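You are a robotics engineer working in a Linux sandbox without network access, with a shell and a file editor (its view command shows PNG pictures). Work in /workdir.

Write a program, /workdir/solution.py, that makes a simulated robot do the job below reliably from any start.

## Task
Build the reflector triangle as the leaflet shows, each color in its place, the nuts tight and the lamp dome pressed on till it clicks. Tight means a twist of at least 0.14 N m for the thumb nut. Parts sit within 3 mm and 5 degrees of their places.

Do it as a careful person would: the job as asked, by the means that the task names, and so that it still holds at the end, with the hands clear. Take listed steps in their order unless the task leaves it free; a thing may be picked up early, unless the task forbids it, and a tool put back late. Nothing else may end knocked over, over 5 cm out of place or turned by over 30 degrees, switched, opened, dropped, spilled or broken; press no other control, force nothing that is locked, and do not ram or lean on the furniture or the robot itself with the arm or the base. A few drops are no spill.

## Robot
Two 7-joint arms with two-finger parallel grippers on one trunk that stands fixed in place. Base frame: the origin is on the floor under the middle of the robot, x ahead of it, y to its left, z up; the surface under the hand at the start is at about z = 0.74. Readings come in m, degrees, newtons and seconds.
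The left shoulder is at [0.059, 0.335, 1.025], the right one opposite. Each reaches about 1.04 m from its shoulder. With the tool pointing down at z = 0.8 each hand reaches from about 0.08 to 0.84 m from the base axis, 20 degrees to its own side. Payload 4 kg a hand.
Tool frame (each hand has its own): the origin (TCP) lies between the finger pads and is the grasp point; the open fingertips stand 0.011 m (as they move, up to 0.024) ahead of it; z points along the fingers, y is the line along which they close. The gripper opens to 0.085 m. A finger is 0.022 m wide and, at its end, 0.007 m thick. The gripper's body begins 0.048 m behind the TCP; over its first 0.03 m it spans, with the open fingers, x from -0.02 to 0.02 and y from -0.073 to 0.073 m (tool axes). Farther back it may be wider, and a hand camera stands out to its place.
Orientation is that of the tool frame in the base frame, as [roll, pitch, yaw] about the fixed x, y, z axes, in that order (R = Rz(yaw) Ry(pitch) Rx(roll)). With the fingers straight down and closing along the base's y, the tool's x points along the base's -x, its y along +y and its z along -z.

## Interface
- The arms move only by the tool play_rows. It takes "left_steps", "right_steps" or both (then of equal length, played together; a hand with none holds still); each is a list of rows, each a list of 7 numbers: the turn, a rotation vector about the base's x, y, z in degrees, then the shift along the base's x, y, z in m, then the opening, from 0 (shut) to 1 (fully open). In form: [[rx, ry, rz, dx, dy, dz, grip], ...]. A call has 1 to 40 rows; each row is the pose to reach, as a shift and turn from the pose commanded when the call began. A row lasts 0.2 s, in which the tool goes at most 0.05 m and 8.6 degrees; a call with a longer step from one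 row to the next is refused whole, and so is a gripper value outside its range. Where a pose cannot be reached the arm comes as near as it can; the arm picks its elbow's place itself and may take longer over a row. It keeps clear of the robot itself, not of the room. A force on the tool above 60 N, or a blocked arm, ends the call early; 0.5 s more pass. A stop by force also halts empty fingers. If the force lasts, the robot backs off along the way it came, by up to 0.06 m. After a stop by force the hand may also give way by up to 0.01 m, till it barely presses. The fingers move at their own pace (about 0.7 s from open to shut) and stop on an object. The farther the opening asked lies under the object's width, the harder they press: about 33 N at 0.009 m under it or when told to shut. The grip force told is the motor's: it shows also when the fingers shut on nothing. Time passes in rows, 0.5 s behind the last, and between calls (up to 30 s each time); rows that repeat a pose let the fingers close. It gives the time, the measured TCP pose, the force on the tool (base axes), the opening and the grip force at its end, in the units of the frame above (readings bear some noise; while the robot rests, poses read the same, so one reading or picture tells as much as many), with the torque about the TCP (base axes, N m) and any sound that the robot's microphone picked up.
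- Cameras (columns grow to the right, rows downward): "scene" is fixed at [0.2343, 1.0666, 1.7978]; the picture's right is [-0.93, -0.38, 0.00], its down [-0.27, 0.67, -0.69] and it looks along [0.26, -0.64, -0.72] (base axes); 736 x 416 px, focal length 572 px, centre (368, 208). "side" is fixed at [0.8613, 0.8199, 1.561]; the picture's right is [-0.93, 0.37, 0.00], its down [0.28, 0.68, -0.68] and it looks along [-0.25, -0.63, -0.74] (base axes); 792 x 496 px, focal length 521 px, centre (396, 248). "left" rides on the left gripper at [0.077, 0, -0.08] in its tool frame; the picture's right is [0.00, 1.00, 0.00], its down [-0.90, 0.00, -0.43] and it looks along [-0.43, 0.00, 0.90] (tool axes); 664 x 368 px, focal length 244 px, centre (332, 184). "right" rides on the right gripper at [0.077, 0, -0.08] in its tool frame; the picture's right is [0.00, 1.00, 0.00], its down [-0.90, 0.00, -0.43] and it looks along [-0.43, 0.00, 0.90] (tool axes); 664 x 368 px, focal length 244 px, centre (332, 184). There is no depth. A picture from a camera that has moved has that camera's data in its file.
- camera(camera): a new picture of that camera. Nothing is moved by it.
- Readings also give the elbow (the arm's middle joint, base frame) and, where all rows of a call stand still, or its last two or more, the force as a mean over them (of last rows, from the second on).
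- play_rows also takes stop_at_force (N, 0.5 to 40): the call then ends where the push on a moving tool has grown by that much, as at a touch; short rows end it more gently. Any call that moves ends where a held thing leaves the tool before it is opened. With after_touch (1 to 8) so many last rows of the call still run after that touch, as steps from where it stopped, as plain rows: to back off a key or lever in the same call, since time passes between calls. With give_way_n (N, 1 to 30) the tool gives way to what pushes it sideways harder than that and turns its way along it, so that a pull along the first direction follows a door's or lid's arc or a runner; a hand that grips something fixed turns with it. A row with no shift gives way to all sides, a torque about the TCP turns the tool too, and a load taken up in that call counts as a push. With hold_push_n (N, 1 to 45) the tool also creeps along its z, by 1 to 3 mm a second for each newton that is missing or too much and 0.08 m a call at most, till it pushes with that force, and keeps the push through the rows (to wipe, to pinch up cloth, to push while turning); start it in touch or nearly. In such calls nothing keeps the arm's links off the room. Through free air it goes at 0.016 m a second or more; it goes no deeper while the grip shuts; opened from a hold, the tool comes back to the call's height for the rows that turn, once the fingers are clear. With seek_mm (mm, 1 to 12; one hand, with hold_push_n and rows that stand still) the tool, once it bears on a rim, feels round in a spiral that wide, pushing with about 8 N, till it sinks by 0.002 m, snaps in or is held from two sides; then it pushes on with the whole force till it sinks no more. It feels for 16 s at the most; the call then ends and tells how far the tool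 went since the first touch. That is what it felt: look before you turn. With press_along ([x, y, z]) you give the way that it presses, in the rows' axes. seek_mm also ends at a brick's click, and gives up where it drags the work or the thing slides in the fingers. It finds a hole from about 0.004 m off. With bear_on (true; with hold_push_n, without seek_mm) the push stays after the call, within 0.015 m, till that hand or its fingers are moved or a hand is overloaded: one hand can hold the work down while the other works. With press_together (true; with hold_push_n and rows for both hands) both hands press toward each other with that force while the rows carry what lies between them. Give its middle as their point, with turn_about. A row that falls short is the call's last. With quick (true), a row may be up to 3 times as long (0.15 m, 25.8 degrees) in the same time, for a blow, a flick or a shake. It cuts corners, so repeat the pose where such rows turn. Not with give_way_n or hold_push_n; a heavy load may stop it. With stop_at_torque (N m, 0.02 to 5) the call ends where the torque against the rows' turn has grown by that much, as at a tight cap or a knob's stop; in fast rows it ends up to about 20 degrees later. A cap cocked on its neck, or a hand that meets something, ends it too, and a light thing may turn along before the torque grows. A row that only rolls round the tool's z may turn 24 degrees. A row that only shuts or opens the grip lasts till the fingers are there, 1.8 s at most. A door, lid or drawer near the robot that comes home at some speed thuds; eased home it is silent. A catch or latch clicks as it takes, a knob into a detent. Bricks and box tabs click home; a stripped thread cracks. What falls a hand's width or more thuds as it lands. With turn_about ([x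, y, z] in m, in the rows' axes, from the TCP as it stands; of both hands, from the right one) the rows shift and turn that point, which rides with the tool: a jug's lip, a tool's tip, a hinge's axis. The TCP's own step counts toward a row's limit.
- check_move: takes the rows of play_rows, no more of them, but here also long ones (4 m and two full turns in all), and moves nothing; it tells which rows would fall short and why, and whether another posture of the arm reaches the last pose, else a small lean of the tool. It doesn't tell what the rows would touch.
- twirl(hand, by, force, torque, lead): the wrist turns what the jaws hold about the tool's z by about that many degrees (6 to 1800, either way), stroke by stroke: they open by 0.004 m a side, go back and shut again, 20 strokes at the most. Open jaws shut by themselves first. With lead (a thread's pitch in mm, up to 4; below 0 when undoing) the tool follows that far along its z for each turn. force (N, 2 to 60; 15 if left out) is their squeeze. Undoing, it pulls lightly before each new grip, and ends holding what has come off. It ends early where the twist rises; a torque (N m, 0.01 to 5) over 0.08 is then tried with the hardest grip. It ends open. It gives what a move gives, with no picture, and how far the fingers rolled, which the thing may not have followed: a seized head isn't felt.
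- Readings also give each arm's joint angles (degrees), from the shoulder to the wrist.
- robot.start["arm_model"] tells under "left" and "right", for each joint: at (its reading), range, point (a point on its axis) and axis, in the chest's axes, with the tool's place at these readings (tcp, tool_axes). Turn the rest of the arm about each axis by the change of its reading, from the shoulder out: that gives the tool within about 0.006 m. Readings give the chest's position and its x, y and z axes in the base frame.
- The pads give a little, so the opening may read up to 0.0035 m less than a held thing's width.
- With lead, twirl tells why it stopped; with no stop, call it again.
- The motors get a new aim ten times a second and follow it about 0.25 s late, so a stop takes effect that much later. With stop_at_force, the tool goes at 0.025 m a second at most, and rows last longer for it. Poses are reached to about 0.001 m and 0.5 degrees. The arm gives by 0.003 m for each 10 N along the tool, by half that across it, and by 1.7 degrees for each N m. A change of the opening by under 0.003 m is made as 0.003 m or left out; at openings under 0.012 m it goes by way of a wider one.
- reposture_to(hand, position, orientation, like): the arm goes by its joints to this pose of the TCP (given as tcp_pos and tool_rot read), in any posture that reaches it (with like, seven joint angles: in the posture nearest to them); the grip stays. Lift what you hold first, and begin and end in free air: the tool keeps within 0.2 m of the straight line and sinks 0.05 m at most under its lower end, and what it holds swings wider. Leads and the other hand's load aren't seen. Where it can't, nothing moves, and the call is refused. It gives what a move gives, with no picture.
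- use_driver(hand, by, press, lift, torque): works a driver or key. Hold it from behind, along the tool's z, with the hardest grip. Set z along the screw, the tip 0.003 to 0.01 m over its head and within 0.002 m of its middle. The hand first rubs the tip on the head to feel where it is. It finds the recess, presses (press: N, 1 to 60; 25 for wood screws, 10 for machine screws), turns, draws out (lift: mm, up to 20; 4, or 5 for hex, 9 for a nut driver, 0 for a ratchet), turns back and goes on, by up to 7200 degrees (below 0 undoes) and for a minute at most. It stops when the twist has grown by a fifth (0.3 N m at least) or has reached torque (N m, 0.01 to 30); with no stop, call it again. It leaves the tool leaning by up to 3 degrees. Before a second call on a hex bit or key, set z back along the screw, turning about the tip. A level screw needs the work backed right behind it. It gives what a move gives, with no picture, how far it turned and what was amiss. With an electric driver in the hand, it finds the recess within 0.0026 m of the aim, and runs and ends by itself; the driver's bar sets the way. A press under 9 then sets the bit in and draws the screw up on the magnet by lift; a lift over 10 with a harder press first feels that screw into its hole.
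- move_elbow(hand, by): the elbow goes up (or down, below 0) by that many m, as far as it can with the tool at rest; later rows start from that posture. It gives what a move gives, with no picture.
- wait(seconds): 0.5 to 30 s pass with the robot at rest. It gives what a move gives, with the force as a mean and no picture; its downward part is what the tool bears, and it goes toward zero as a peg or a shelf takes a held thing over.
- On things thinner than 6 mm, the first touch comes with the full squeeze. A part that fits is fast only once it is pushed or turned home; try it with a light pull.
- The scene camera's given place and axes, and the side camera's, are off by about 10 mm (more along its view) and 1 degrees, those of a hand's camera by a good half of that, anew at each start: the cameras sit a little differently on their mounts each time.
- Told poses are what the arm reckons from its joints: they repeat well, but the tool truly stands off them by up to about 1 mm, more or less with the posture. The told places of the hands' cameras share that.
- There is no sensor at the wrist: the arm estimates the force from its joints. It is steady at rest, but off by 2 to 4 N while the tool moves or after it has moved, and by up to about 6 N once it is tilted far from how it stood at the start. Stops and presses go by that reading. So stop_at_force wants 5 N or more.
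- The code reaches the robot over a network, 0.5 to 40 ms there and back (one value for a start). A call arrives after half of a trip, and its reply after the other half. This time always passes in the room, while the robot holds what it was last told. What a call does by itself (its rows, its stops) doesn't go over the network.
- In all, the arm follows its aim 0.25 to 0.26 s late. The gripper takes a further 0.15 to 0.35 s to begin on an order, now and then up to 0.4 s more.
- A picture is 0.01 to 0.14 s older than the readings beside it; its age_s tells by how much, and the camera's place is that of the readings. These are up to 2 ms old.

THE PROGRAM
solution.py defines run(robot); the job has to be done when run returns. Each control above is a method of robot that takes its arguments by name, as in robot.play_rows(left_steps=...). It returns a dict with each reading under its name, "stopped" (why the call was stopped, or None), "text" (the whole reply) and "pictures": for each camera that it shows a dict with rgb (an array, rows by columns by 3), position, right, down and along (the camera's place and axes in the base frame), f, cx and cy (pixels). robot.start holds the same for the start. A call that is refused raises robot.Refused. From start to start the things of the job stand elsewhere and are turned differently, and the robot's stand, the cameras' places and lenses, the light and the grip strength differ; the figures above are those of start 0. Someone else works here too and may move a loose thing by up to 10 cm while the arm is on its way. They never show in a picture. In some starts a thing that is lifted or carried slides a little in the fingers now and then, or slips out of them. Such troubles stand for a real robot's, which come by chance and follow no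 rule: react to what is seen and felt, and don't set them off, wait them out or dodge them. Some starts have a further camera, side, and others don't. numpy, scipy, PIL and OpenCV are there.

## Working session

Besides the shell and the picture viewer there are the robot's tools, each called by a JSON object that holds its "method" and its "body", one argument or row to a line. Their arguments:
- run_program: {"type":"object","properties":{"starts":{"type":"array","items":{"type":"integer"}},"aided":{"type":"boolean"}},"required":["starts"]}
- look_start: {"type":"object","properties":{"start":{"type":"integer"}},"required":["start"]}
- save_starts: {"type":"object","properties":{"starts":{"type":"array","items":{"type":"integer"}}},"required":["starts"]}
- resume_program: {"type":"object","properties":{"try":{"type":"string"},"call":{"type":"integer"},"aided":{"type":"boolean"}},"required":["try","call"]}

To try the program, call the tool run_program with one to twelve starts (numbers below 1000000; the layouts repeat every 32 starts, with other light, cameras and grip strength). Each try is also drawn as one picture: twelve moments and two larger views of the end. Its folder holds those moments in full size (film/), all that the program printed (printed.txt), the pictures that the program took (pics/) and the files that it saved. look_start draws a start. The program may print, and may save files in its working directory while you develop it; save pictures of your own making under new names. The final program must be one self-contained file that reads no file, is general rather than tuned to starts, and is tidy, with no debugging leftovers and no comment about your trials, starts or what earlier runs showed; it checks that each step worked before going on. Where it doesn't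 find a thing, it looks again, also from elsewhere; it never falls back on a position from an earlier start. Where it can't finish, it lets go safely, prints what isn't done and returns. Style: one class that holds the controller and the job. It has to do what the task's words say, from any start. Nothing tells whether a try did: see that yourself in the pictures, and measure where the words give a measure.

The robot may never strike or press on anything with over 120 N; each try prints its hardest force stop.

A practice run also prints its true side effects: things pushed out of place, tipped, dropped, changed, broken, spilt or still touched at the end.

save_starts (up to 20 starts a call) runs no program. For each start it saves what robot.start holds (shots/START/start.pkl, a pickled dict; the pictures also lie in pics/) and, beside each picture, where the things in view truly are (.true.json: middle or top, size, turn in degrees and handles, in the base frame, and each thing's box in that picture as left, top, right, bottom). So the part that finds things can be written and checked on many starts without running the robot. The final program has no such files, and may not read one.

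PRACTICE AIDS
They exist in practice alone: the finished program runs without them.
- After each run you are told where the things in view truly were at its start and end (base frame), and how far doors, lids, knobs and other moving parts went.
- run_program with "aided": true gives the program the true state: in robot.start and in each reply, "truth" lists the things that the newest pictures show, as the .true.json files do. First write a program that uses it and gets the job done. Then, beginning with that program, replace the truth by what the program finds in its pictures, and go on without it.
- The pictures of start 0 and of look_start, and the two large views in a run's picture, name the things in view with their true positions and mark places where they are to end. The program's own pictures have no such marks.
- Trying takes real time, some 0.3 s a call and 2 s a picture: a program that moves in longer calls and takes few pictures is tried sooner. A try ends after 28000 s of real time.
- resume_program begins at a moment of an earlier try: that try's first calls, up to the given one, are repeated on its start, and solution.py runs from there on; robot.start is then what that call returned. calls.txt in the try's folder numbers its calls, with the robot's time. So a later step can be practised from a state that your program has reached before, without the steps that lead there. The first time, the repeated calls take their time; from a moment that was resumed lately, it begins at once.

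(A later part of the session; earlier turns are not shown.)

View /workdir/tmp/m.png

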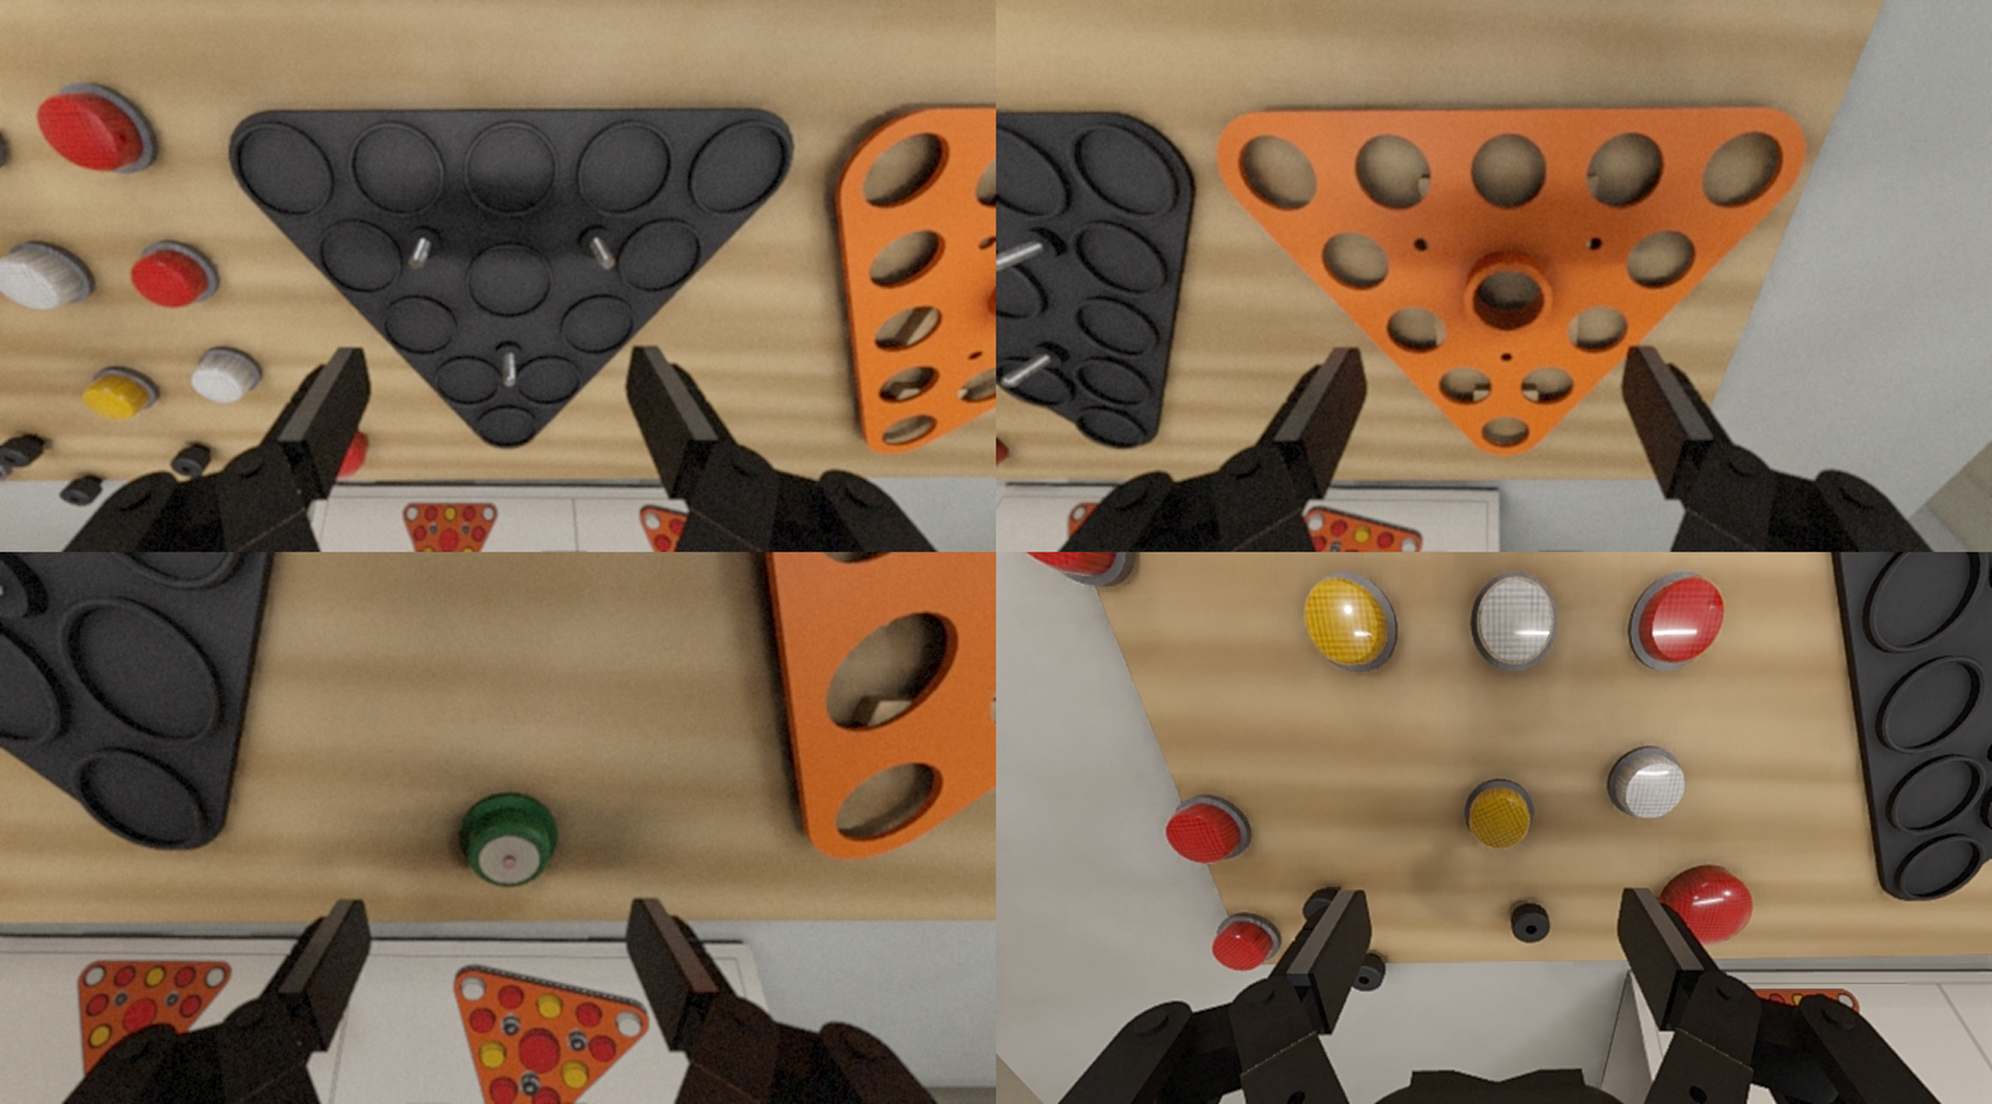

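```bash
cd /workdir; cat > tools/base.py <<'E'
import numpy as np, cv2, pickle, json
from scipy.spatial.transform import Rotation as Rot
DOWN=np.diag([-1.,1,-1])
def Rz(d): return Rot.from_euler('z',d,degrees=True).as_matrix()
def Ry(d): return Rot.from_euler('y',d,degrees=True).as_matrix()
def Rx(d): return Rot.from_euler('x',d,degrees=True).as_matrix()
def T(yaw,lean=0): return Rz(yaw)@Ry(-lean)@DOWN
CAM=np.array([0.077,0,-0.08])
class B:
    def __init__(s,robot):
        s.r=robot; s.last=robot.start; s.g={}
        if 'clock' not in s.last: s.last=robot.wait(seconds=0.5)
        for h in('left','right'):
            s.g[h]=min(1,s.last[h+'_opening']/0.085) if s.last[h+'_grip_force']<5 else 0
    def pose(s,h):
        return np.array(s.last[h+'_tcp_pos']),Rot.from_euler('xyz',s.last[h+'_tool_rot'],degrees=True).as_matrix()
    def move(s,h,p=None,R=None,g=None,d=None,step=0.04,deg=8,hold=0,**k):
        p0,R0=s.pose(h)
        p=p0 if p is None else np.array(p,float); R=R0 if R is None else R
        if d is not None: p=p+d
        if g is not None: s.g[h]=g
        rv=Rot.from_matrix(R@R0.T).as_rotvec(degrees=True); d=p-p0
        n=max(1,int(np.ceil(max(np.linalg.norm(d)/step,np.linalg.norm(rv)/deg))))
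        rows=[[*map(float,rv*i/n),*map(float,d*i/n),float(s.g[h])] for i in range(1,n+1)]
        rows+=[rows[-1]]*hold
        s.last=s.r.play_rows(**{h+'_steps':rows},**k)
        return s.last
    def say(s,h,tag=''):
        l=s.last
        print(tag,'t',l['clock'],l[h+'_tcp_pos'],l[h+'_tool_rot'],'F',l[h+'_ft_force'],'T',l[h+'_torque'],'op',l[h+'_opening'],l[h+'_grip_force'],'q',[round(x) for x in l[h+'_joint angles']],l['stopped'] or '',
          *[x for x in l['text'].split('\n') if not x.startswith(('left_','right_','chest','clock','left joints','right joints'))])
    def pic(s,h):
        return s.r.camera(camera=h)
E
cat tools/base.py > solution.py; cat >> solution.py <<'E'
def run(robot):
    b=B(robot);h='left'
    c=np.array([0.627,0.22,0.755])
    b.move('right',[0.4,-0.35,1.0])
    for yaw,z,lean,off in[(0,0.92,0,0),(0,0.84,0,0),(60,0.84,0,0),(120,0.84,0,0),(180,0.84,0,0),(240,0.84,0,0),(180,0.9,-20,0.05),(90,0.9,-20,0.05),(10,0.86,20,-0.06),(10,0.81,0,0.0)]:
        b.move(h,[*(c+Rz(yaw)[:,0]*off)[:2],z],T(yaw,lean),hold=2);b.say(h,str((yaw,z,lean)));b.pic(h)
    b.move(h,d=[0,0,0.03])
    for d in [[0.0003,0,0]]*3+[[-0.0003,0,0]]*3+[[0,0.0003,0]]*3+[[0,-0.0003,0]]*3+[[0,0,-0.01],[0,0,0.01],[0,0,0]]:
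        b.move(h,d=d);b.say(h,str(d))
    c=np.array([0.627,0.49,0.755])
    for yaw,z,lean,off in[(30,0.84,0,0),(120,0.84,0,0),(180,0.88,-20,0.05),(60,0.84,25,-0.05)]:
        b.move(h,[*(c+Rz(yaw)[:,0]*off)[:2],z],T(yaw,lean),hold=2);b.say(h,str((yaw,z,lean)));b.pic(h)
    b.move(h,[0.7,0.08,0.85],T(0,10),hold=2);r=b.pic(h);print([t['name'] for t in r['truth']])
    b.move(h,[0.74,0.08,0.81],T(0,10),hold=2);r=b.pic(h);b.say(h);print([t['name'] for t in r['truth']])
    b.move(h,[0.4,0.2,0.85],T(0,0),hold=2)
    for g in (1,0.6,0.4,0.25,0):
        b.move(h,g=g,hold=1);b.say(h,str(g));b.pic(h)
E
```

```text
(no output)
```

{"method": "run_program", "body": {
  "starts": [0],
  "aided": true
}}

```text
start 0: the program ran to its end; ended at 63 s after 60 calls; force stops 0; side effects: none; picture: runs/004_start0/film.png
truly, at the start (base frame, m): back plate middle [0.656, 0.22, 0.764], turned -90.0 degrees; white round reflector middle [0.622, -0.019, 0.758], turned -90.0 degrees; red round reflector middle [0.552, 0.048, 0.758], turned -90.0 degrees; yellow round reflector middle [0.708, -0.025, 0.758], turned -154.0 degrees; red round reflector middle [0.59, -0.184, 0.758], turned 158.0 degrees; white round reflector middle [0.378, -0.23, 0.749], turned 11.0 degrees; red round reflector middle [0.79, -0.178, 0.758], turned -141.0 degrees; yellow round reflector middle [0.552, -0.019, 0.758], turned -90.0 degrees; red round reflector middle [0.622, 0.048, 0.758], turned -90.0 degrees; white round reflector middle [0.692, 0.048, 0.758], turned -90.0 degrees; red round reflector middle [0.552, -0.086, 0.758], turned -90.0 degrees; yellow round reflector middle [0.622, -0.086, 0.758], turned -90.0 degrees; red round reflector middle [0.715, -0.175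, 0.758], turned 5.0 degrees; flasher unit middle [0.762, 0.355, 0.758], turned -90.0 degrees; orange face plate middle [0.656, 0.49, 0.765], turned -90.0 degrees; thumb nut middle [0.775, -0.007, 0.757], turned 119.0 degrees
truly, at the end (base frame, m): back plate middle [0.656, 0.22, 0.764], turned -90.0 degrees; white round reflector middle [0.622, -0.019, 0.758], turned -90.0 degrees; red round reflector middle [0.552, 0.048, 0.758], turned -90.0 degrees; yellow round reflector middle [0.708, -0.025, 0.758], turned -154.0 degrees; red round reflector middle [0.59, -0.184, 0.758], turned 158.0 degrees; white round reflector middle [0.378, -0.23, 0.749], turned 11.0 degrees; red round reflector middle [0.79, -0.178, 0.758], turned -141.0 degrees; yellow round reflector middle [0.552, -0.019, 0.758], turned -90.0 degrees; red round reflector middle [0.622, 0.048, 0.758], turned -90.0 degrees; white round reflector middle [0.692, 0.048, 0.758], turned -90.0 degrees; red round reflector middle [0.552, -0.086, 0.758], turned -90.0 degrees; yellow round reflector middle [0.622, -0.086, 0.758], turned -90.0 degrees; red round reflector middle [0.715, -0.175, 0.758], turned 5.0 degrees; flasher unit middle [0.762, 0.355, 0.758], turned -90.0 degrees; orange face plate middle [0.656, 0.49, 0.765], turned -90.0 degrees; thumb nut middle [0.775, -0.007, 0.757], turned 119.0 degrees
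8402] [179.9, 0.0, -170.1] F [-1.4, -1.9, -1.2] T [0.17, -0.45, -0.14] op 0.0852 0.1 q [-9, 54, -41, 73, 36, 66, 135] 
[0, 0, 0] t 37.4 [0.6275, 0.2204, 0.8397] [179.9, 0.0, -170.1] F [-1.4, -1.7, -1.1] T [0.14, -0.45, -0.14] op 0.0852 0.1 q [-9, 54, -41, 73, 36, 66, 135] 
(30, 0.84, 0) t 39.8 [0.6264, 0.4894, 0.84] [-179.9, 0.1, -149.8] F [-0.1, -1.0, 0.6] T [0.13, -0.24, -0.05] op 0.0852 0.0 q [-34, 55, -39, 70, 34, 66, 144] 
(120, 0.84, 0) t 43.2 [0.6274, 0.4895, 0.8401] [179.8, -0.1, -60.1] F [-1.1, -0.6, -0.2] T [-0.01, -0.3, -0.13] op 0.0852 0.1 q [-25, 50, -18, 70, 15, 62, 66] 
(180, 0.88, -20) t 45.7 [0.5769, 0.4911, 0.8795] [-179.9, -19.9, 0.0] F [0.2, -2.2, -1.3] T [0.27, -0.21, 0.05] op 0.0852 0.0 q [-28, 31, -9, 103, -4, 28, 24] 
(60, 0.84, 25) t 49.8 [0.6021, 0.4457, 0.8401] [179.7, 25.0, -120.2] F [-1.1, -1.4, -0.3] T [0.04, -0.29, -0.03] op 0.0852 0.1 q [-9, 40, -13, 98, 50, 41, 82] 
['back plate', 'white round reflector', 'red round reflector', 'yellow round reflector', 'red round reflector', 'white round reflector', 'red round reflector', 'yellow round reflector', 'red round reflector', 'white round reflector', 'red round reflector', 'yellow round reflector', 'red round reflector', 'flasher unit', 'orange face plate', 'thumb nut']
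 t 54.1 [0.7397, 0.0798, 0.8102] [179.9, 10.0, -179.9] F [-0.8, 0.0, -1.0] T [0.12, -0.38, 0.01] op 0.0852 0.0 q [10, 68, -38, 44, 42, 68, 141] 
['back plate', 'white round reflector', 'red round reflector', 'yellow round reflector', 'red round reflector', 'white round reflector', 'red round reflector', 'yellow round reflector', 'red round reflector', 'white round reflector', 'red round reflector', 'yellow round reflector', 'red round reflector', 'flasher unit', 'orange face plate', 'thumb nut']
1 t 57.9 [0.4009, 0.2, 0.8501] [179.9, 0.2, -179.9] F [-0.1, -1.1, -0.4] T [0.33, -0.25, -0.05] op 0.0852 0.1 q [-13, 33, -48, 117, 36, 45, 123] 
0.6 t 59.5 [0.4009, 0.2, 0.8501] [179.9, 0.2, -179.9] F [0.2, -1.1, -0.3] T [0.32, -0.22, -0.04] op 0.0512 0.1 q [-13, 33, -48, 117, 36, 45, 123] 
0.4 t 60.8 [0.4009, 0.2, 0.8501] [179.9, 0.2, -179.9] F [0.0, -1.1, -0.5] T [0.32, -0.23, -0.03] op 0.0344 0.0 q [-13, 33, -48, 117, 36, 45, 123] 
0.25 t 62.1 [0.4009, 0.2, 0.8501] [179.9, 0.2, -179.9] F [0.1, -1.1, -0.4] T [0.32, -0.23, -0.03] op 0.0212 0.1 q [-13, 33, -48, 117, 36, 45, 123] 
0 t 63.5 [0.4009, 0.2, 0.8501] [179.9, 0.2, -179.9] F [0.2, -1.4, -0.4] T [0.37, -0.21, -0.04] op 0.0 24.6 q [-13, 33, -48, 117, 36, 45, 123]
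```

```bash
cd /workdir; d=$(ls -d runs/* | tail -1); echo $d; cut -c1-190 $d/printed.txt | head -30; ls $d/pics | grep png | xargs
```

```text
runs/004_start0
(0, 0.92, 0) t 3.9 [0.6272, 0.2202, 0.9196] [-179.9, 0.0, -179.9] F [-0.6, -0.1, -0.1] T [0.05, -0.37, -0.09] op 0.0852 0.0 q [-8, 48, -40, 67, 30, 75, 150] 
(0, 0.84, 0) t 5.2 [0.6264, 0.2197, 0.8406] [-179.9, 0.1, -179.9] F [0.2, -0.8, -1.2] T [0.05, -0.17, -0.06] op 0.0852 0.1 q [-8, 53, -38, 73, 33, 65, 147] 
(60, 0.84, 0) t 7.7 [0.6272, 0.2199, 0.84] [179.7, -0.2, -120.3] F [0.6, -0.3, -1.2] T [-0.11, 0.05, 0.05] op 0.0852 0.0 q [-1, 50, -24, 73, 21, 62, 95] 
(120, 0.84, 0) t 10.3 [0.6272, 0.2202, 0.8396] [-180.0, -0.1, -60.0] F [-0.8, -0.3, -0.5] T [-0.08, -0.24, -0.07] op 0.0852 0.0 q [6, 48, -9, 74, 8, 59, 44] 
(180, 0.84, 0) t 12.8 [0.6272, 0.2203, 0.8401] [-179.9, 0.3, 0.1] F [0.1, -1.5, 0.1] T [0.24, -0.23, 0.02] op 0.0852 0.0 q [14, 47, 6, 74, -5, 60, -8] 
(240, 0.84, 0) t 15.3 [0.6271, 0.2194, 0.8395] [-179.9, -0.1, 59.8] F [-1.9, -1.4, 0.4] T [0.19, -0.44, 0.04] op 0.0852 0.1 q [22, 48, 20, 74, -17, 61, -59] 
(180, 0.9, -20) t 17.9 [0.5768, 0.2199, 0.9007] [179.9, -20.2, 0.2] F [0.1, -1.6, -1.3] T [0.15, -0.22, 0.14] op 0.0852 0.0 q [21, 27, 9, 105, 2, 29, -15] 
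(90, 0.9, -20) t 21.2 [0.6272, 0.2703, 0.8999] [179.9, -19.9, -90.1] F [-1.5, 0.2, 0.9] T [-0.07, -0.21, 0.05] op 0.0852 0.1 q [-22, 48, -36, 72, 7, 64, 84] 
(10, 0.86, 20) t 24.3 [0.5672, 0.2096, 0.8602] [-179.8, 20.0, -169.9] F [0.4, -0.4, -1.2] T [0.11, -0.23, 0.06] op 0.0852 0.1 q [-3, 35, -32, 106, 53, 36, 106] 
(10, 0.81, 0) t 25.9 [0.6275, 0.2195, 0.8093] [179.9, -0.1, -170.1] F [-0.9, -0.5, 0.3] T [0.08, -0.26, -0.1] op 0.0852 0.1 q [-8, 56, -40, 74, 37, 63, 134] 
[0.0003, 0, 0] t 27.5 [0.6281, 0.22, 0.8396] [179.9, 0.0, -170.1] F [0.0, -0.3, -0.4] T [-0.03, -0.11, -0.09] op 0.0852 0.1 q [-9, 54, -41, 73, 36, 66, 135] 
[0.0003, 0, 0] t 28.2 [0.628, 0.2201, 0.8396] [179.9, 0.0, -170.1] F [-0.1, -0.2, -0.5] T [-0.04, -0.11, -0.09] op 0.0852 0.1 q [-9, 54, -41, 73, 36, 66, 135] 
[0.0003, 0, 0] t 28.9 [0.6281, 0.2201, 0.8396] [179.9, 0.0, -170.1] F [-0.2, -0.1, -0.4] T [-0.07, -0.13, -0.08] op 0.0852 0.1 q [-9, 54, -41, 73, 36, 66, 135] 
[-0.0003, 0, 0] t 29.6 [0.6281, 0.2201, 0.8396] [179.9, 0.0, -170.1] F [-0.2, -0.2, -0.4] T [-0.04, -0.13, -0.09] op 0.0852 0.0 q [-9, 54, -41, 73, 36, 66, 135] 
[-0.0003, 0, 0] t 30.3 [0.6281, 0.2201, 0.8396] [179.9, 0.0, -170.1] F [0.1, -0.2, -0.5] T [-0.05, -0.09, -0.08] op 0.0852 0.0 q [-9, 54, -41, 73, 36, 66, 135] 
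[-0.0003, 0, 0] t 31.0 [0.6281, 0.2201, 0.8396] [179.9, 0.0, -170.1] F [0.0, -0.1, -0.4] T [-0.06, -0.11, -0.09] op 0.0852 0.1 q [-9, 54, -41, 73, 36, 66, 135] 
[0, 0.0003, 0] t 31.7 [0.6281, 0.2201, 0.8396] [179.9, 0.0, -170.1] F [-0.1, -0.2, -0.4] T [-0.04, -0.12, -0.1] op 0.0852 0.0 q [-9, 54, -41, 73, 36, 66, 135] 
[0, 0.0003, 0] t 32.4 [0.6281, 0.2201, 0.8396] [179.9, 0.0, -170.1] F [-0.1, 0.0, -0.6] T [-0.07, -0.12, -0.09] op 0.0852 0.1 q [-9, 54, -41, 73, 36, 66, 135] 
[0, 0.0003, 0] t 33.1 [0.6275, 0.2208, 0.8395] [179.9, 0.0, -170.1] F [-0.1, -0.8, 0.9] T [0.01, -0.25, -0.08] op 0.0852 0.3 q [-9, 54, -41, 73, 36, 66, 135] 
[0, -0.0003, 0] t 33.9 [0.6276, 0.2207, 0.8396] [179.9, 0.0, -170.1] F [-0.2, -0.9, 0.7] T [0.02, -0.27, -0.09] op 0.0852 0.0 q [-9, 54, -41, 73, 36, 66, 135] 
[0, -0.0003, 0] t 34.6 [0.628, 0.2199, 0.8397] [179.9, 0.0, -170.1] F [-1.4, -0.9, -0.1] T [0.08, -0.35, -0.12] op 0.0852 0.1 q [-9, 54, -41, 73, 36, 66, 135] 
[0, -0.0003, 0] t 35.3 [0.6279, 0.22, 0.8395] [179.9, 0.0, -170.1] F [-1.5, -1.0, -0.2] T [0.09, -0.37, -0.12] op 0.0852 0.1 q [-9, 54, -41, 73, 36, 66, 135] 
[0, 0, -0.01] t 36.0 [0.6272, 0.2193, 0.8295] [179.9, 0.0, -170.1] F [-0.9, -0.9, 1.4] T [-0.1, -0.26, -0.14] op 0.0852 0.0 q [-9, 55, -41, 73, 36, 65, 135] 
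[0, 0, 0.01] t 36.7 [0.6277, 0.2207, 0.8402] [179.9, 0.0, -170.1] F [-1.4, -1.9, -1.2] T [0.17, -0.45, -0.14] op 0.0852 0.1 q [-9, 54, -41, 73, 36, 66, 135] 
[0, 0, 0] t 37.4 [0.6275, 0.2204, 0.8397] [179.9, 0.0, -170.1] F [-1.4, -1.7, -1.1] T [0.14, -0.45, -0.14] op 0.0852 0.1 q [-9, 54, -41, 73, 36, 66, 135] 
(30, 0.84, 0) t 39.8 [0.6264, 0.4894, 0.84] [-179.9, 0.1, -149.8] F [-0.1, -1.0, 0.6] T [0.13, -0.24, -0.05] op 0.0852 0.0 q [-34, 55, -39, 70, 34, 66, 144] 
(120, 0.84, 0) t 43.2 [0.6274, 0.4895, 0.8401] [179.8, -0.1, -60.1] F [-1.1, -0.6, -0.2] T [-0.01, -0.3, -0.13] op 0.0852 0.1 q [-25, 50, -18, 70, 15, 62, 66] 
(180, 0.88, -20) t 45.7 [0.5769, 0.4911, 0.8795] [-179.9, -19.9, 0.0] F [0.2, -2.2, -1.3] T [0.27, -0.21, 0.05] op 0.0852 0.0 q [-28, 31, -9, 103, -4, 28, 24] 
(60, 0.84, 25) t 49.8 [0.6021, 0.4457, 0.8401] [179.7, 25.0, -120.2] F [-1.1, -1.4, -0.3] T [0.04, -0.29, -0.03] op 0.0852 0.1 q [-9, 40, -13, 98, 50, 41, 82] 
['back plate', 'white round reflector', 'red round reflector', 'yellow round reflector', 'red round reflector', 'white round reflector', 'red round reflector', 'yellow round reflector', 'red
000_left.png 000_right.png 000_scene.png 000_side.png 003_left.png 006_left.png 008_left.png 011_left.png 013_left.png 016_left.png 018_left.png 021_left.png 023_left.png 025_left.png 046_left.png 048_left.png 051_left.png 053_left.png 056_left.png 058_left.png 062_left.png 064_left.png 066_left.png 068_left.png 071_left.png
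```

```bash
cd /workdir
python3 -c "
import cv2,numpy as np
ims=[cv2.imread(f'runs/004_start0/pics/{n}_left.png') for n in ['025','023','053','058']]
M=np.vstack([np.hstack(ims[:2]),np.hstack(ims[2:])])
M=(255*(M/255.)**0.7).astype(np.uint8)
cv2.imwrite('tmp/m.png',cv2.resize(M,None,fx=1.5,fy=1.5,interpolation=cv2.INTER_CUBIC))"
```

```text
(no output)
```

View /workdir/tmp/m.png

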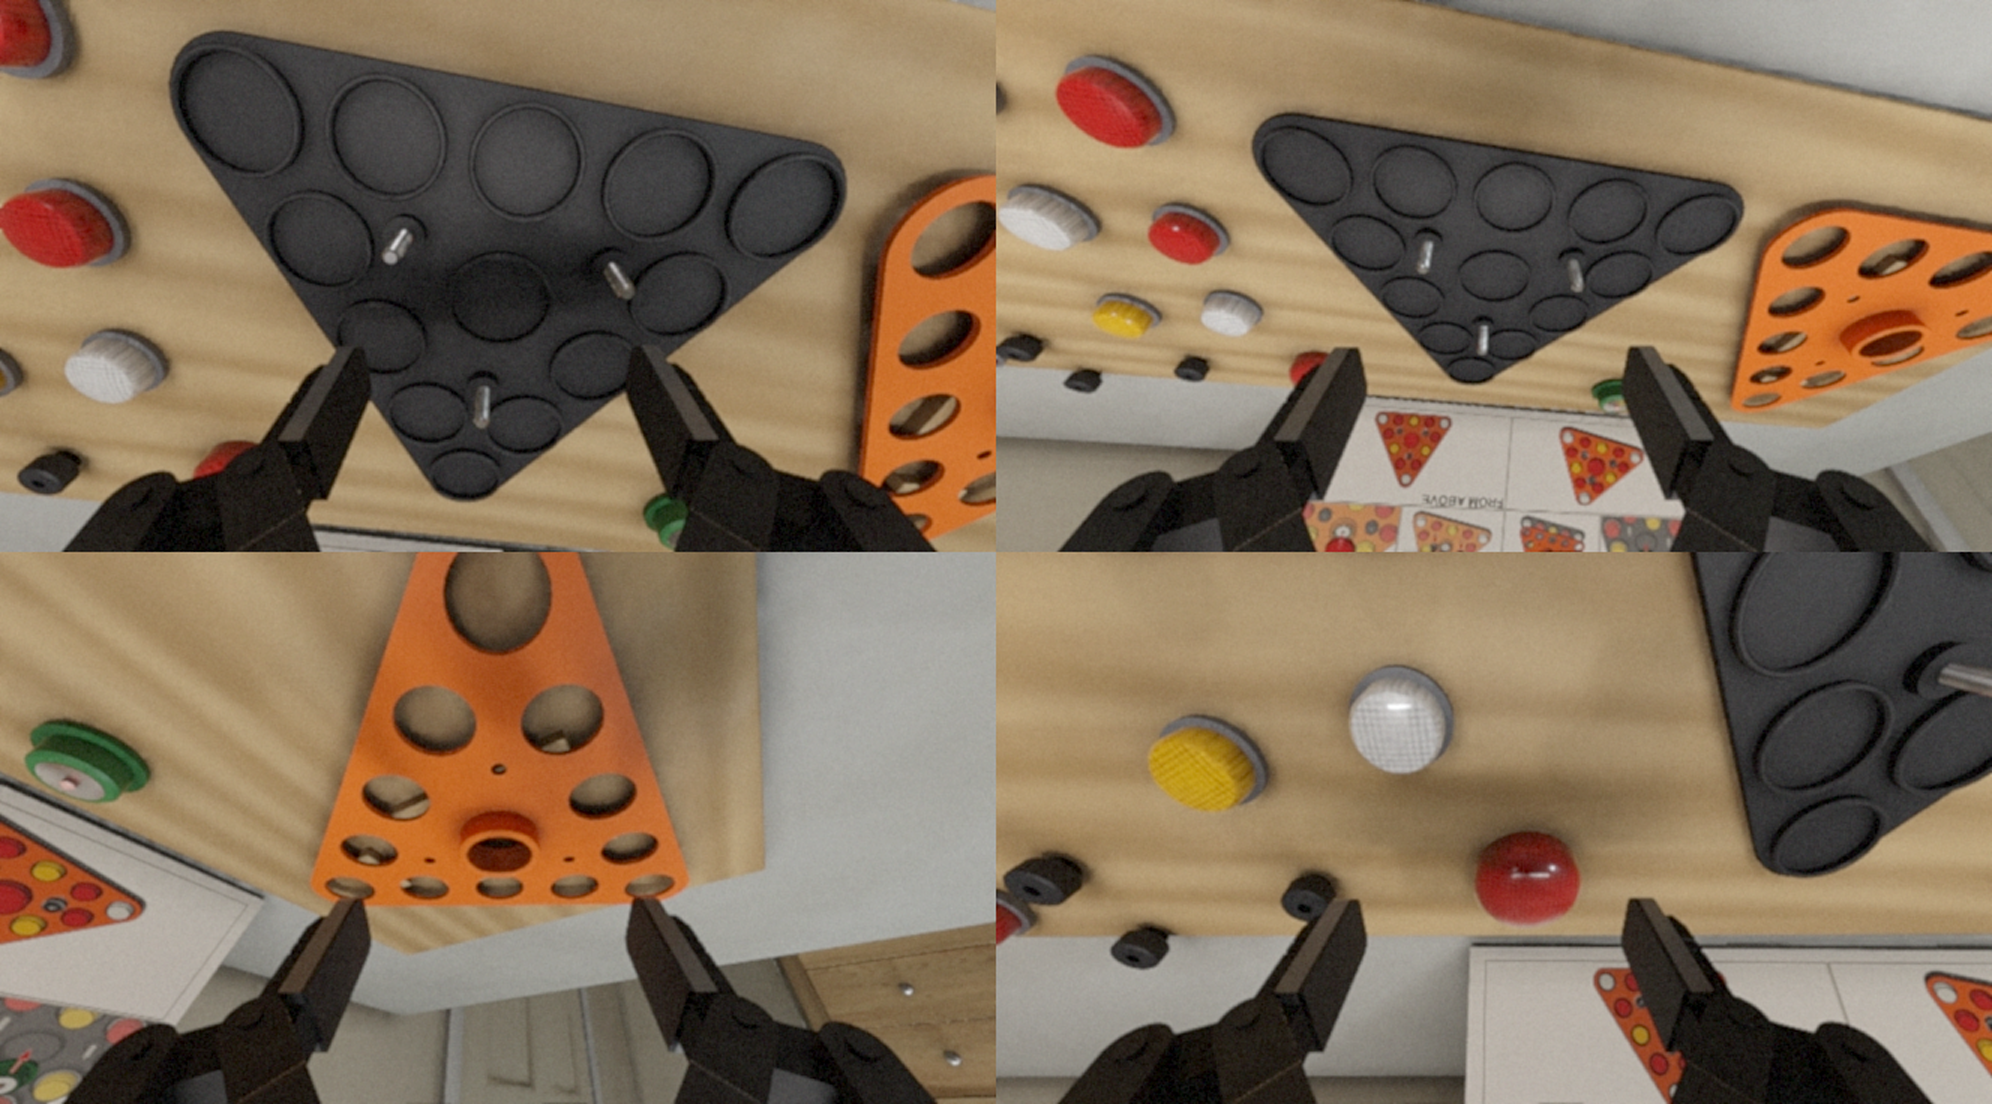

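```bash
cd /workdir; cat > tools/vis.py <<'E'
import json,numpy as np,cv2
from scipy.spatial.transform import Rotation as Rot
from scipy.optimize import least_squares
from scipy import ndimage as ndi
class V:
    def __init__(s,f):
        c=json.load(open(f+'.json')); s.img=cv2.imread(f+'.png')[...,::-1].astype(np.float32)
        R=np.array([c['right'],c['down'],c['along']]).T; s.R0=Rot.from_matrix(R).as_matrix(); s.p0=np.array(c['position']); s.f0=c['f']; s.c0=np.array([c['cx'],c['cy']])
        s.cal(np.zeros(8))
    def cal(s,x):
        s.R=s.R0@Rot.from_rotvec(x[:3]).as_matrix(); s.p=s.p0+s.R0@x[3:6]; s.f=s.f0*(1+x[6]); s.k=x[7]; s.c=s.c0-0.5+(x[8:10]*100 if len(x)>8 else 0); return s
    def proj(s,P):
        d=(np.asarray(P)-s.p)@s.R; u=d[...,:2]/d[...,2:]
        return s.c+s.f*u*(1+s.k*(u**2).sum(-1,keepdims=True))
    def ray(s,uv):
        u0=(np.asarray(uv,float)-s.c)/s.f;u=u0
        for i in range(8): u=u0/(1+s.k*(u**2).sum(-1,keepdims=True))
        return np.concatenate([u,np.ones_like(u[...,:1])],-1)@s.R.T
    def onz(s,uv,z):
        d=s.ray(uv); return s.p+d*(z-s.p[2])/d[...,2:]
    def samp(s,uv,img=None):
        uv=uv.astype(np.float32); return cv2.remap(s.img if img is None else img,uv[...,0],uv[...,1],cv2.INTER_CUBIC)
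    def plane(s,o,ex,ey,w,h,res):
        X,Y=np.meshgrid(np.arange(-w/2,w/2,res),np.arange(-h/2,h/2,res))
        return s.samp(s.proj(np.array(o)+X[...,None]*np.array(ex)+Y[...,None]*np.array(ey)))
def edges(v,P,Tn,L,w):
    uv=v.proj(P); t=v.proj(P+Tn*1e-4)-uv; t/=np.linalg.norm(t,axis=1)[:,None]; n=np.stack([-t[:,1],t[:,0]],1)
    o=np.arange(-L-1,L+1.01,0.25)
    pr=v.samp(uv[:,None]+o[None,:,None]*n[:,None])@np.array(w,np.float32)
    g=ndi.gaussian_filter1d(pr,2,axis=1,order=1)*4
    i=g[:,4:-4].argmax(1)+4; r=np.arange(len(i)); a,b,c=g[r,i-1],g[r,i],g[r,i+1]
    d=o[i]+0.25*np.clip(0.5*(a-c)/(a-2*b+c-1e-9),-1,1)
    ok=(b>6)&(uv[:,0]>5)&(uv[:,0]<658)&(uv[:,1]>5)&(uv[:,1]<360)&((uv[:,1]<222)|(abs(uv[:,0]-332)<72))
    return uv+n*d[:,None],n,ok
E
cat > tmp/cal1.py <<'E'
import sys;sys.path.append('tools')
from vis import *
np.set_printoptions(precision=5,suppress=True,linewidth=150)
B=[V(f'runs/004_start0/pics/{n:03d}_left') for n in(3,6,8,11,13,16,18,21,23,25)]
F=[V(f'runs/004_start0/pics/{n:03d}_left') for n in(46,48,51,53)]
def u(a): a=np.radians(a);return np.stack([np.cos(a),np.sin(a),0*a],-1)
def outline():
    C=[];N=[]
    for k in range(3):
        a=120.*k
        for t in np.linspace(-60,60,20): C.append(u(np.array(a)));N.append(u(a+t))
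        for t in np.linspace(0,1,50): C.append(u(np.array(a))*(1-t)+u(np.array(a+120))*t);N.append(u(np.array(a+60)))
    return np.array(C),np.array(N)
C,N=outline()
HC=np.repeat([u(np.array(120.*k))*(1-t)+u(np.array(120.*k+120))*t for k in range(3) for t in(0,.25,.5,.75)],24,0);HN=np.tile(u(np.arange(24)*15.),(12,1))
Z=np.array([0,0,1.])
def back(x,v):
    cx,cy,zt,yaw,Rc,r,th=x[10:17];R=Rot.from_rotvec([0,0,yaw]).as_matrix()
    P=(C*Rc+N*r)@R.T+[cx,cy,zt];n=N@R.T
    P[:,2]-=th*(((v.p0-P)*n).sum(1)>0); return P,np.cross(Z,n)
def face(x,v):
    cx,cy,zt,yaw,Rc,r,th,rh=x[17:25];R=Rot.from_rotvec([0,0,yaw]).as_matrix()
    P=np.vstack([C*Rc+N*r,HC*Rc+HN*rh])@R.T+[cx,cy,zt];n=np.vstack([N,-HN])@R.T
    P[:,2]-=th*(((v.p0-P)*n).sum(1)>0); return P,np.cross(Z,n)
x=np.r_[np.zeros(10),0.627,0.22,0.754,0,0.1155,0.025,0.005, 0.627,0.49,0.761,0,0.1155,0.025,0.004,0.016,0,0]
for free,L in [(0,14),(0,6),(0,3),(0,2),(1,2),(1,2),(2,2),(2,2)]:
    obs=[]
    for vs,m,w,bi in((B,back,[.4,.5,.1],25),(F,face,[-1,.5,.5],26)):
        for v in vs:
            v.cal(x[:10]);obs.append((v,m,bi,*edges(v,*m(x,v),L,w)))
    idx=[i for i in range(len(x)) if i not in ([6,7,8,9],[8,9],[])[free]]
    def res(y,split=False):
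        xx=x.copy();xx[idx]=y
        r=[(((v.cal(xx[:10]).proj(m(xx,v)[0])-e)*n).sum(1)+xx[bi]*100)[ok] for v,m,bi,e,n,ok in obs]
        return r if split else np.concatenate(r)
    s=least_squares(res,x[idx],loss='cauchy',f_scale=L/4);x[idx]=s.x
    if L==2: print(free,x[:10],'\n',x[10:17],x[17:],'\n',np.array([np.median(abs(r)) for r in res(s.x,True)]).round(2))
    if free==1: np.save('tmp/cal0L.npy',x[:10])
E
python3 tmp/cal1.py
```

```text
0 [-0.0121  -0.00543  0.00805  0.00073 -0.00111 -0.00349  0.       0.       0.       0.     ] 
 [ 0.62658  0.22048  0.75336 -0.00139  0.11463  0.02474  0.0031 ] [ 0.62657  0.49066  0.75974 -0.0014   0.11484  0.02486  0.00057  0.01628 -0.00017  0.00344] 
 [0.11 0.16 0.13 0.22 0.24 0.17 0.12 0.16 0.14 0.21 0.21 0.17 0.14 0.26]
1 [-0.0124  -0.00555  0.00793  0.00075 -0.00113 -0.00286 -0.00392 -0.0014   0.       0.     ] 
 [ 0.62658  0.22048  0.75336 -0.0013   0.11482  0.02449  0.00302] [ 0.62657  0.49067  0.75983 -0.0013   0.11487  0.02482  0.00051  0.01633  0.00273  0.00425] 
 [0.1  0.15 0.14 0.21 0.22 0.15 0.11 0.16 0.13 0.22 0.21 0.18 0.15 0.25]
1 [-0.01241 -0.00555  0.00802  0.00075 -0.00113 -0.00284 -0.00397 -0.00137  0.       0.     ] 
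 [ 0.62658  0.22048  0.75335 -0.0014   0.11482  0.02448  0.003  ] [ 0.62657  0.49067  0.75983 -0.00138  0.11487  0.02482  0.00051  0.01633  0.00284  0.00418] 
 [0.11 0.15 0.13 0.22 0.23 0.14 0.11 0.16 0.14 0.23 0.2  0.18 0.16 0.25]
2 [-0.01433 -0.00564  0.00788  0.00071 -0.00104 -0.00279 -0.00134 -0.00171 -0.00079  0.00706] 
 [ 0.62658  0.22047  0.75328 -0.00125  0.11454  0.02446  0.00309] [ 0.62657  0.49067  0.75969 -0.00118  0.1146   0.02478  0.00055  0.01627  0.00191  0.00388] 
 [0.11 0.15 0.16 0.2  0.21 0.14 0.11 0.16 0.15 0.23 0.22 0.19 0.14 0.24]
2 [-0.01423 -0.00569  0.00789  0.00072 -0.00105 -0.0028  -0.00156 -0.0017  -0.00086  0.0066 ] 
 [ 0.62658  0.22047  0.75329 -0.00127  0.11456  0.02447  0.00309] [ 0.62657  0.49067  0.7597  -0.00125  0.11462  0.02479  0.00055  0.01628  0.00198  0.00392] 
 [0.11 0.16 0.15 0.21 0.22 0.15 0.11 0.16 0.15 0.22 0.21 0.18 0.15 0.24]
```

```bash
cd /workdir; sed -i 's/(\[6,7,8,9\],\[8,9\],\[\])/([6,7,8,9,14,21],[6,7,8,9,14,21],[7,8,9,14,21])/' tmp/cal1.py; python3 tmp/cal1.py | tail -9; cat > tmp/a.py <<'E'
import sys;sys.path.append('tools')
from vis import *
x=np.load('tmp/cal0L.npy')
B=[V(f'runs/004_start0/pics/{n:03d}_left').cal(x) for n in(6,8,11,13,16,18,21,25)]
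F=[V(f'runs/004_start0/pics/{n:03d}_left').cal(x) for n in(46,48,51)]
o=[]
def u(a): a=np.radians(a);return np.array([np.cos(a),np.sin(a),0])
for vs,c,z,g in((B,(0.6266,0.2205),0.7560,3),(B,(0.6266,0.2205),0.778,1.5),(F,(0.6266,0.4907),0.7590,1.2),(F,(0.6266,0.4907),0.773,1.2)):
    im=np.median([v.plane(np.array([*c,z])+u(a)*0.03,u(a),u(a+90),0.12,0.08,0.0002) for v in vs for a in(0,120,240)],0)*g
    im=np.clip(im,0,255).astype(np.uint8)[...,::-1].copy()
    for k in range(0,600,25): cv2.line(im,(k,198 if k%50 else 195),(k,202 if k%50 else 205),(0,255,0),1)
    o.append(im)
cv2.imwrite('tmp/m.png',np.vstack([np.hstack(o[:2]),np.hstack(o[2:])]))
v=V('runs/004_start0/pics/058_left').cal(x)
print('dome',v.onz([(1528-996)/1.5,(877-552)/1.5],0.758),'nut',v.onz([(1306-996)/1.5,(897-552)/1.5],0.760))
E
python3 tmp/a.py
```

```text
1 [-0.01167 -0.00564  0.00827  0.00078 -0.0009  -0.00482  0.       0.       0.       0.     ] 
 [ 0.62658  0.22048  0.75372 -0.00169  0.1155   0.02489  0.00332] [ 0.62657  0.49066  0.76002 -0.00171  0.1155   0.02505  0.00064  0.01633 -0.00263  0.00278] 
 [0.13 0.17 0.12 0.24 0.22 0.17 0.11 0.16 0.15 0.38 0.22 0.17 0.13 0.25]
2 [-0.01204 -0.00564  0.00812  0.00078 -0.00094 -0.00402 -0.00495  0.       0.       0.     ] 
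 [ 0.62657  0.22047  0.75367 -0.00156  0.1155   0.02464  0.00318] [ 0.62657  0.49067  0.76009 -0.00148  0.1155   0.02496  0.00052  0.01642  0.00139  0.00414] 
 [0.14 0.15 0.14 0.23 0.21 0.16 0.11 0.17 0.15 0.38 0.22 0.18 0.13 0.25]
2 [-0.01204 -0.00568  0.00822  0.00079 -0.00095 -0.00404 -0.00482  0.       0.       0.     ] 
 [ 0.62658  0.22047  0.75367 -0.00166  0.1155   0.02465  0.00318] [ 0.62657  0.49067  0.76007 -0.00162  0.1155   0.02496  0.00053  0.01642  0.00129  0.00416] 
 [0.13 0.16 0.14 0.22 0.21 0.16 0.11 0.17 0.14 0.37 0.22 0.18 0.14 0.24]
dome [0.76300796 0.09632323 0.758     ] nut [ 0.77320438 -0.00725254  0.76      ]
```

View /workdir/tmp/m.png

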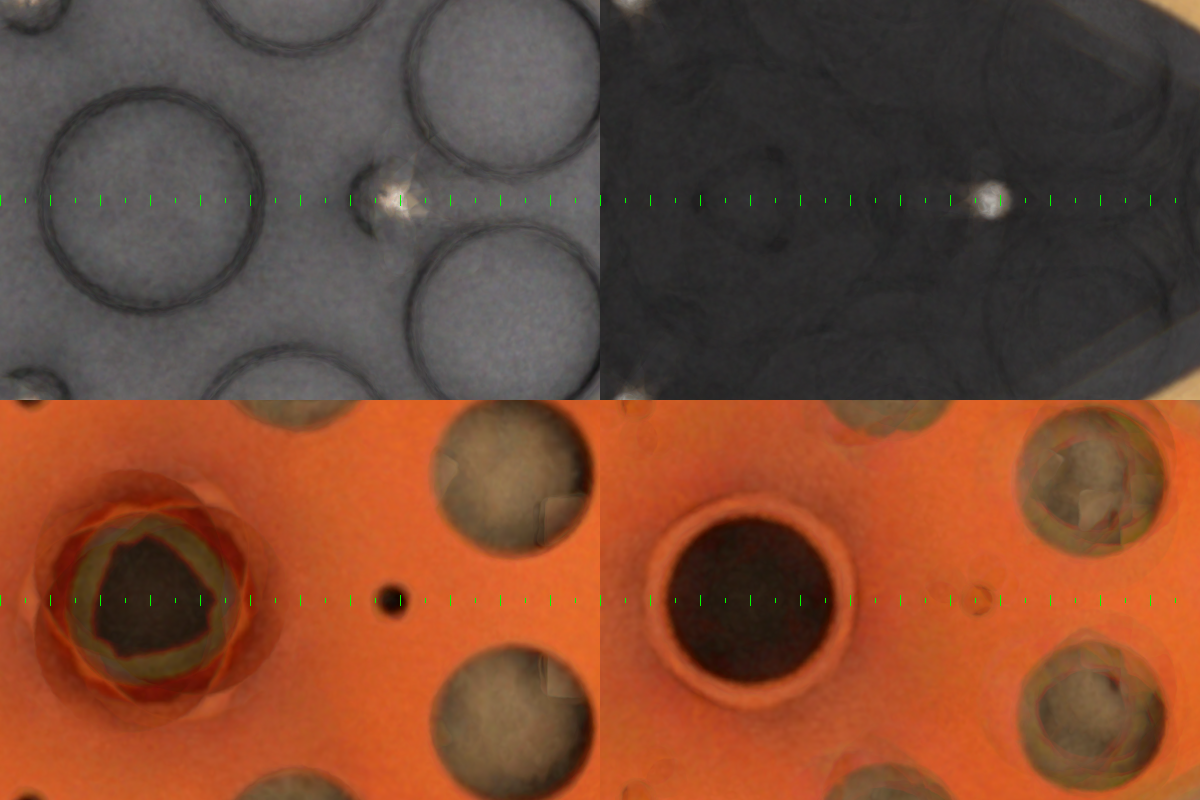

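```bash
cd /workdir
cat tools/base.py > solution.py; cat >> solution.py <<'E'
def run(robot):
    b=B(robot);h='left'
    P=np.array([0.45,0.0,1.02])
    b.move(h,[0.5,0.3,1.0],T(0))
    b.move('right',[0.42,-0.25,1.0],T(-135,-30));b.say('right')
    RR=T(-135,-90)
    back=P+[0,0,-0.1]-RR[:,2]*0.08
    b.move('right',back,RR);b.say('right')
    for name,p,tip,w in [('refl',[0.5516,0.0485],0.005,0.03),('nut',[0.7738,-0.007],0.005,0.022),('dome',[0.762,0.0963],0.003,0.048),('flash',[0.7616,0.3555],0.005,0.03),('face',[0.6266,0.4907],0.015,0.042)]:
        R=T(0,20 if name in('nut','dome') else 0) if name not in('face','flash') else T(30)
        q=np.array([*p,0.749+tip+(0.002 if name in('nut','dome') else 0)])-R[:,2]*0.0225
        b.move(h,q+[0,0,0.15],T(110));
        b.move(h,q+[0,0,0.05],R,g=(w+0.02)/0.085);b.move(h,q,R,step=0.01,hold=1);b.say(h,name)
        b.move(h,g=0);b.say(h,name);b.pic(h)
        b.move(h,d=[0,0,0.1],step=0.02);b.say(h,name)
        Rs=np.eye(3) if name not in('nut','dome') else Ry(20)
        PP=P+(RR[:,2]*0.10 if name=='face' else -RR[:,2]*0.06)
        b.move(h,PP+RR[:,2]*0.1,T(110));b.move(h,PP+RR[:,2]*0.1,T(225)@Rs)
        b.move(h,PP,T(225,20 if name in('nut','dome') else 0),hold=2);b.say(h,name);b.pic('right')
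        b.move(h,P+RR[:,2]*(0.03 if name=='face' else -0.04)+[0,0,-0.01],T(225,60),hold=2);b.say(h,name);b.pic('right')
        b.move(h,PP+RR[:,2]*0.1,T(225))
        b.move(h,q+[0,0,0.15],T(110));b.move(h,q+[0,0,0.05],R);b.move(h,q,R,step=0.01);b.say(h,name)
        b.move(h,g=(w+0.02)/0.085);b.move(h,d=[0,0,0.1])
E
```

```text
(no output)
```

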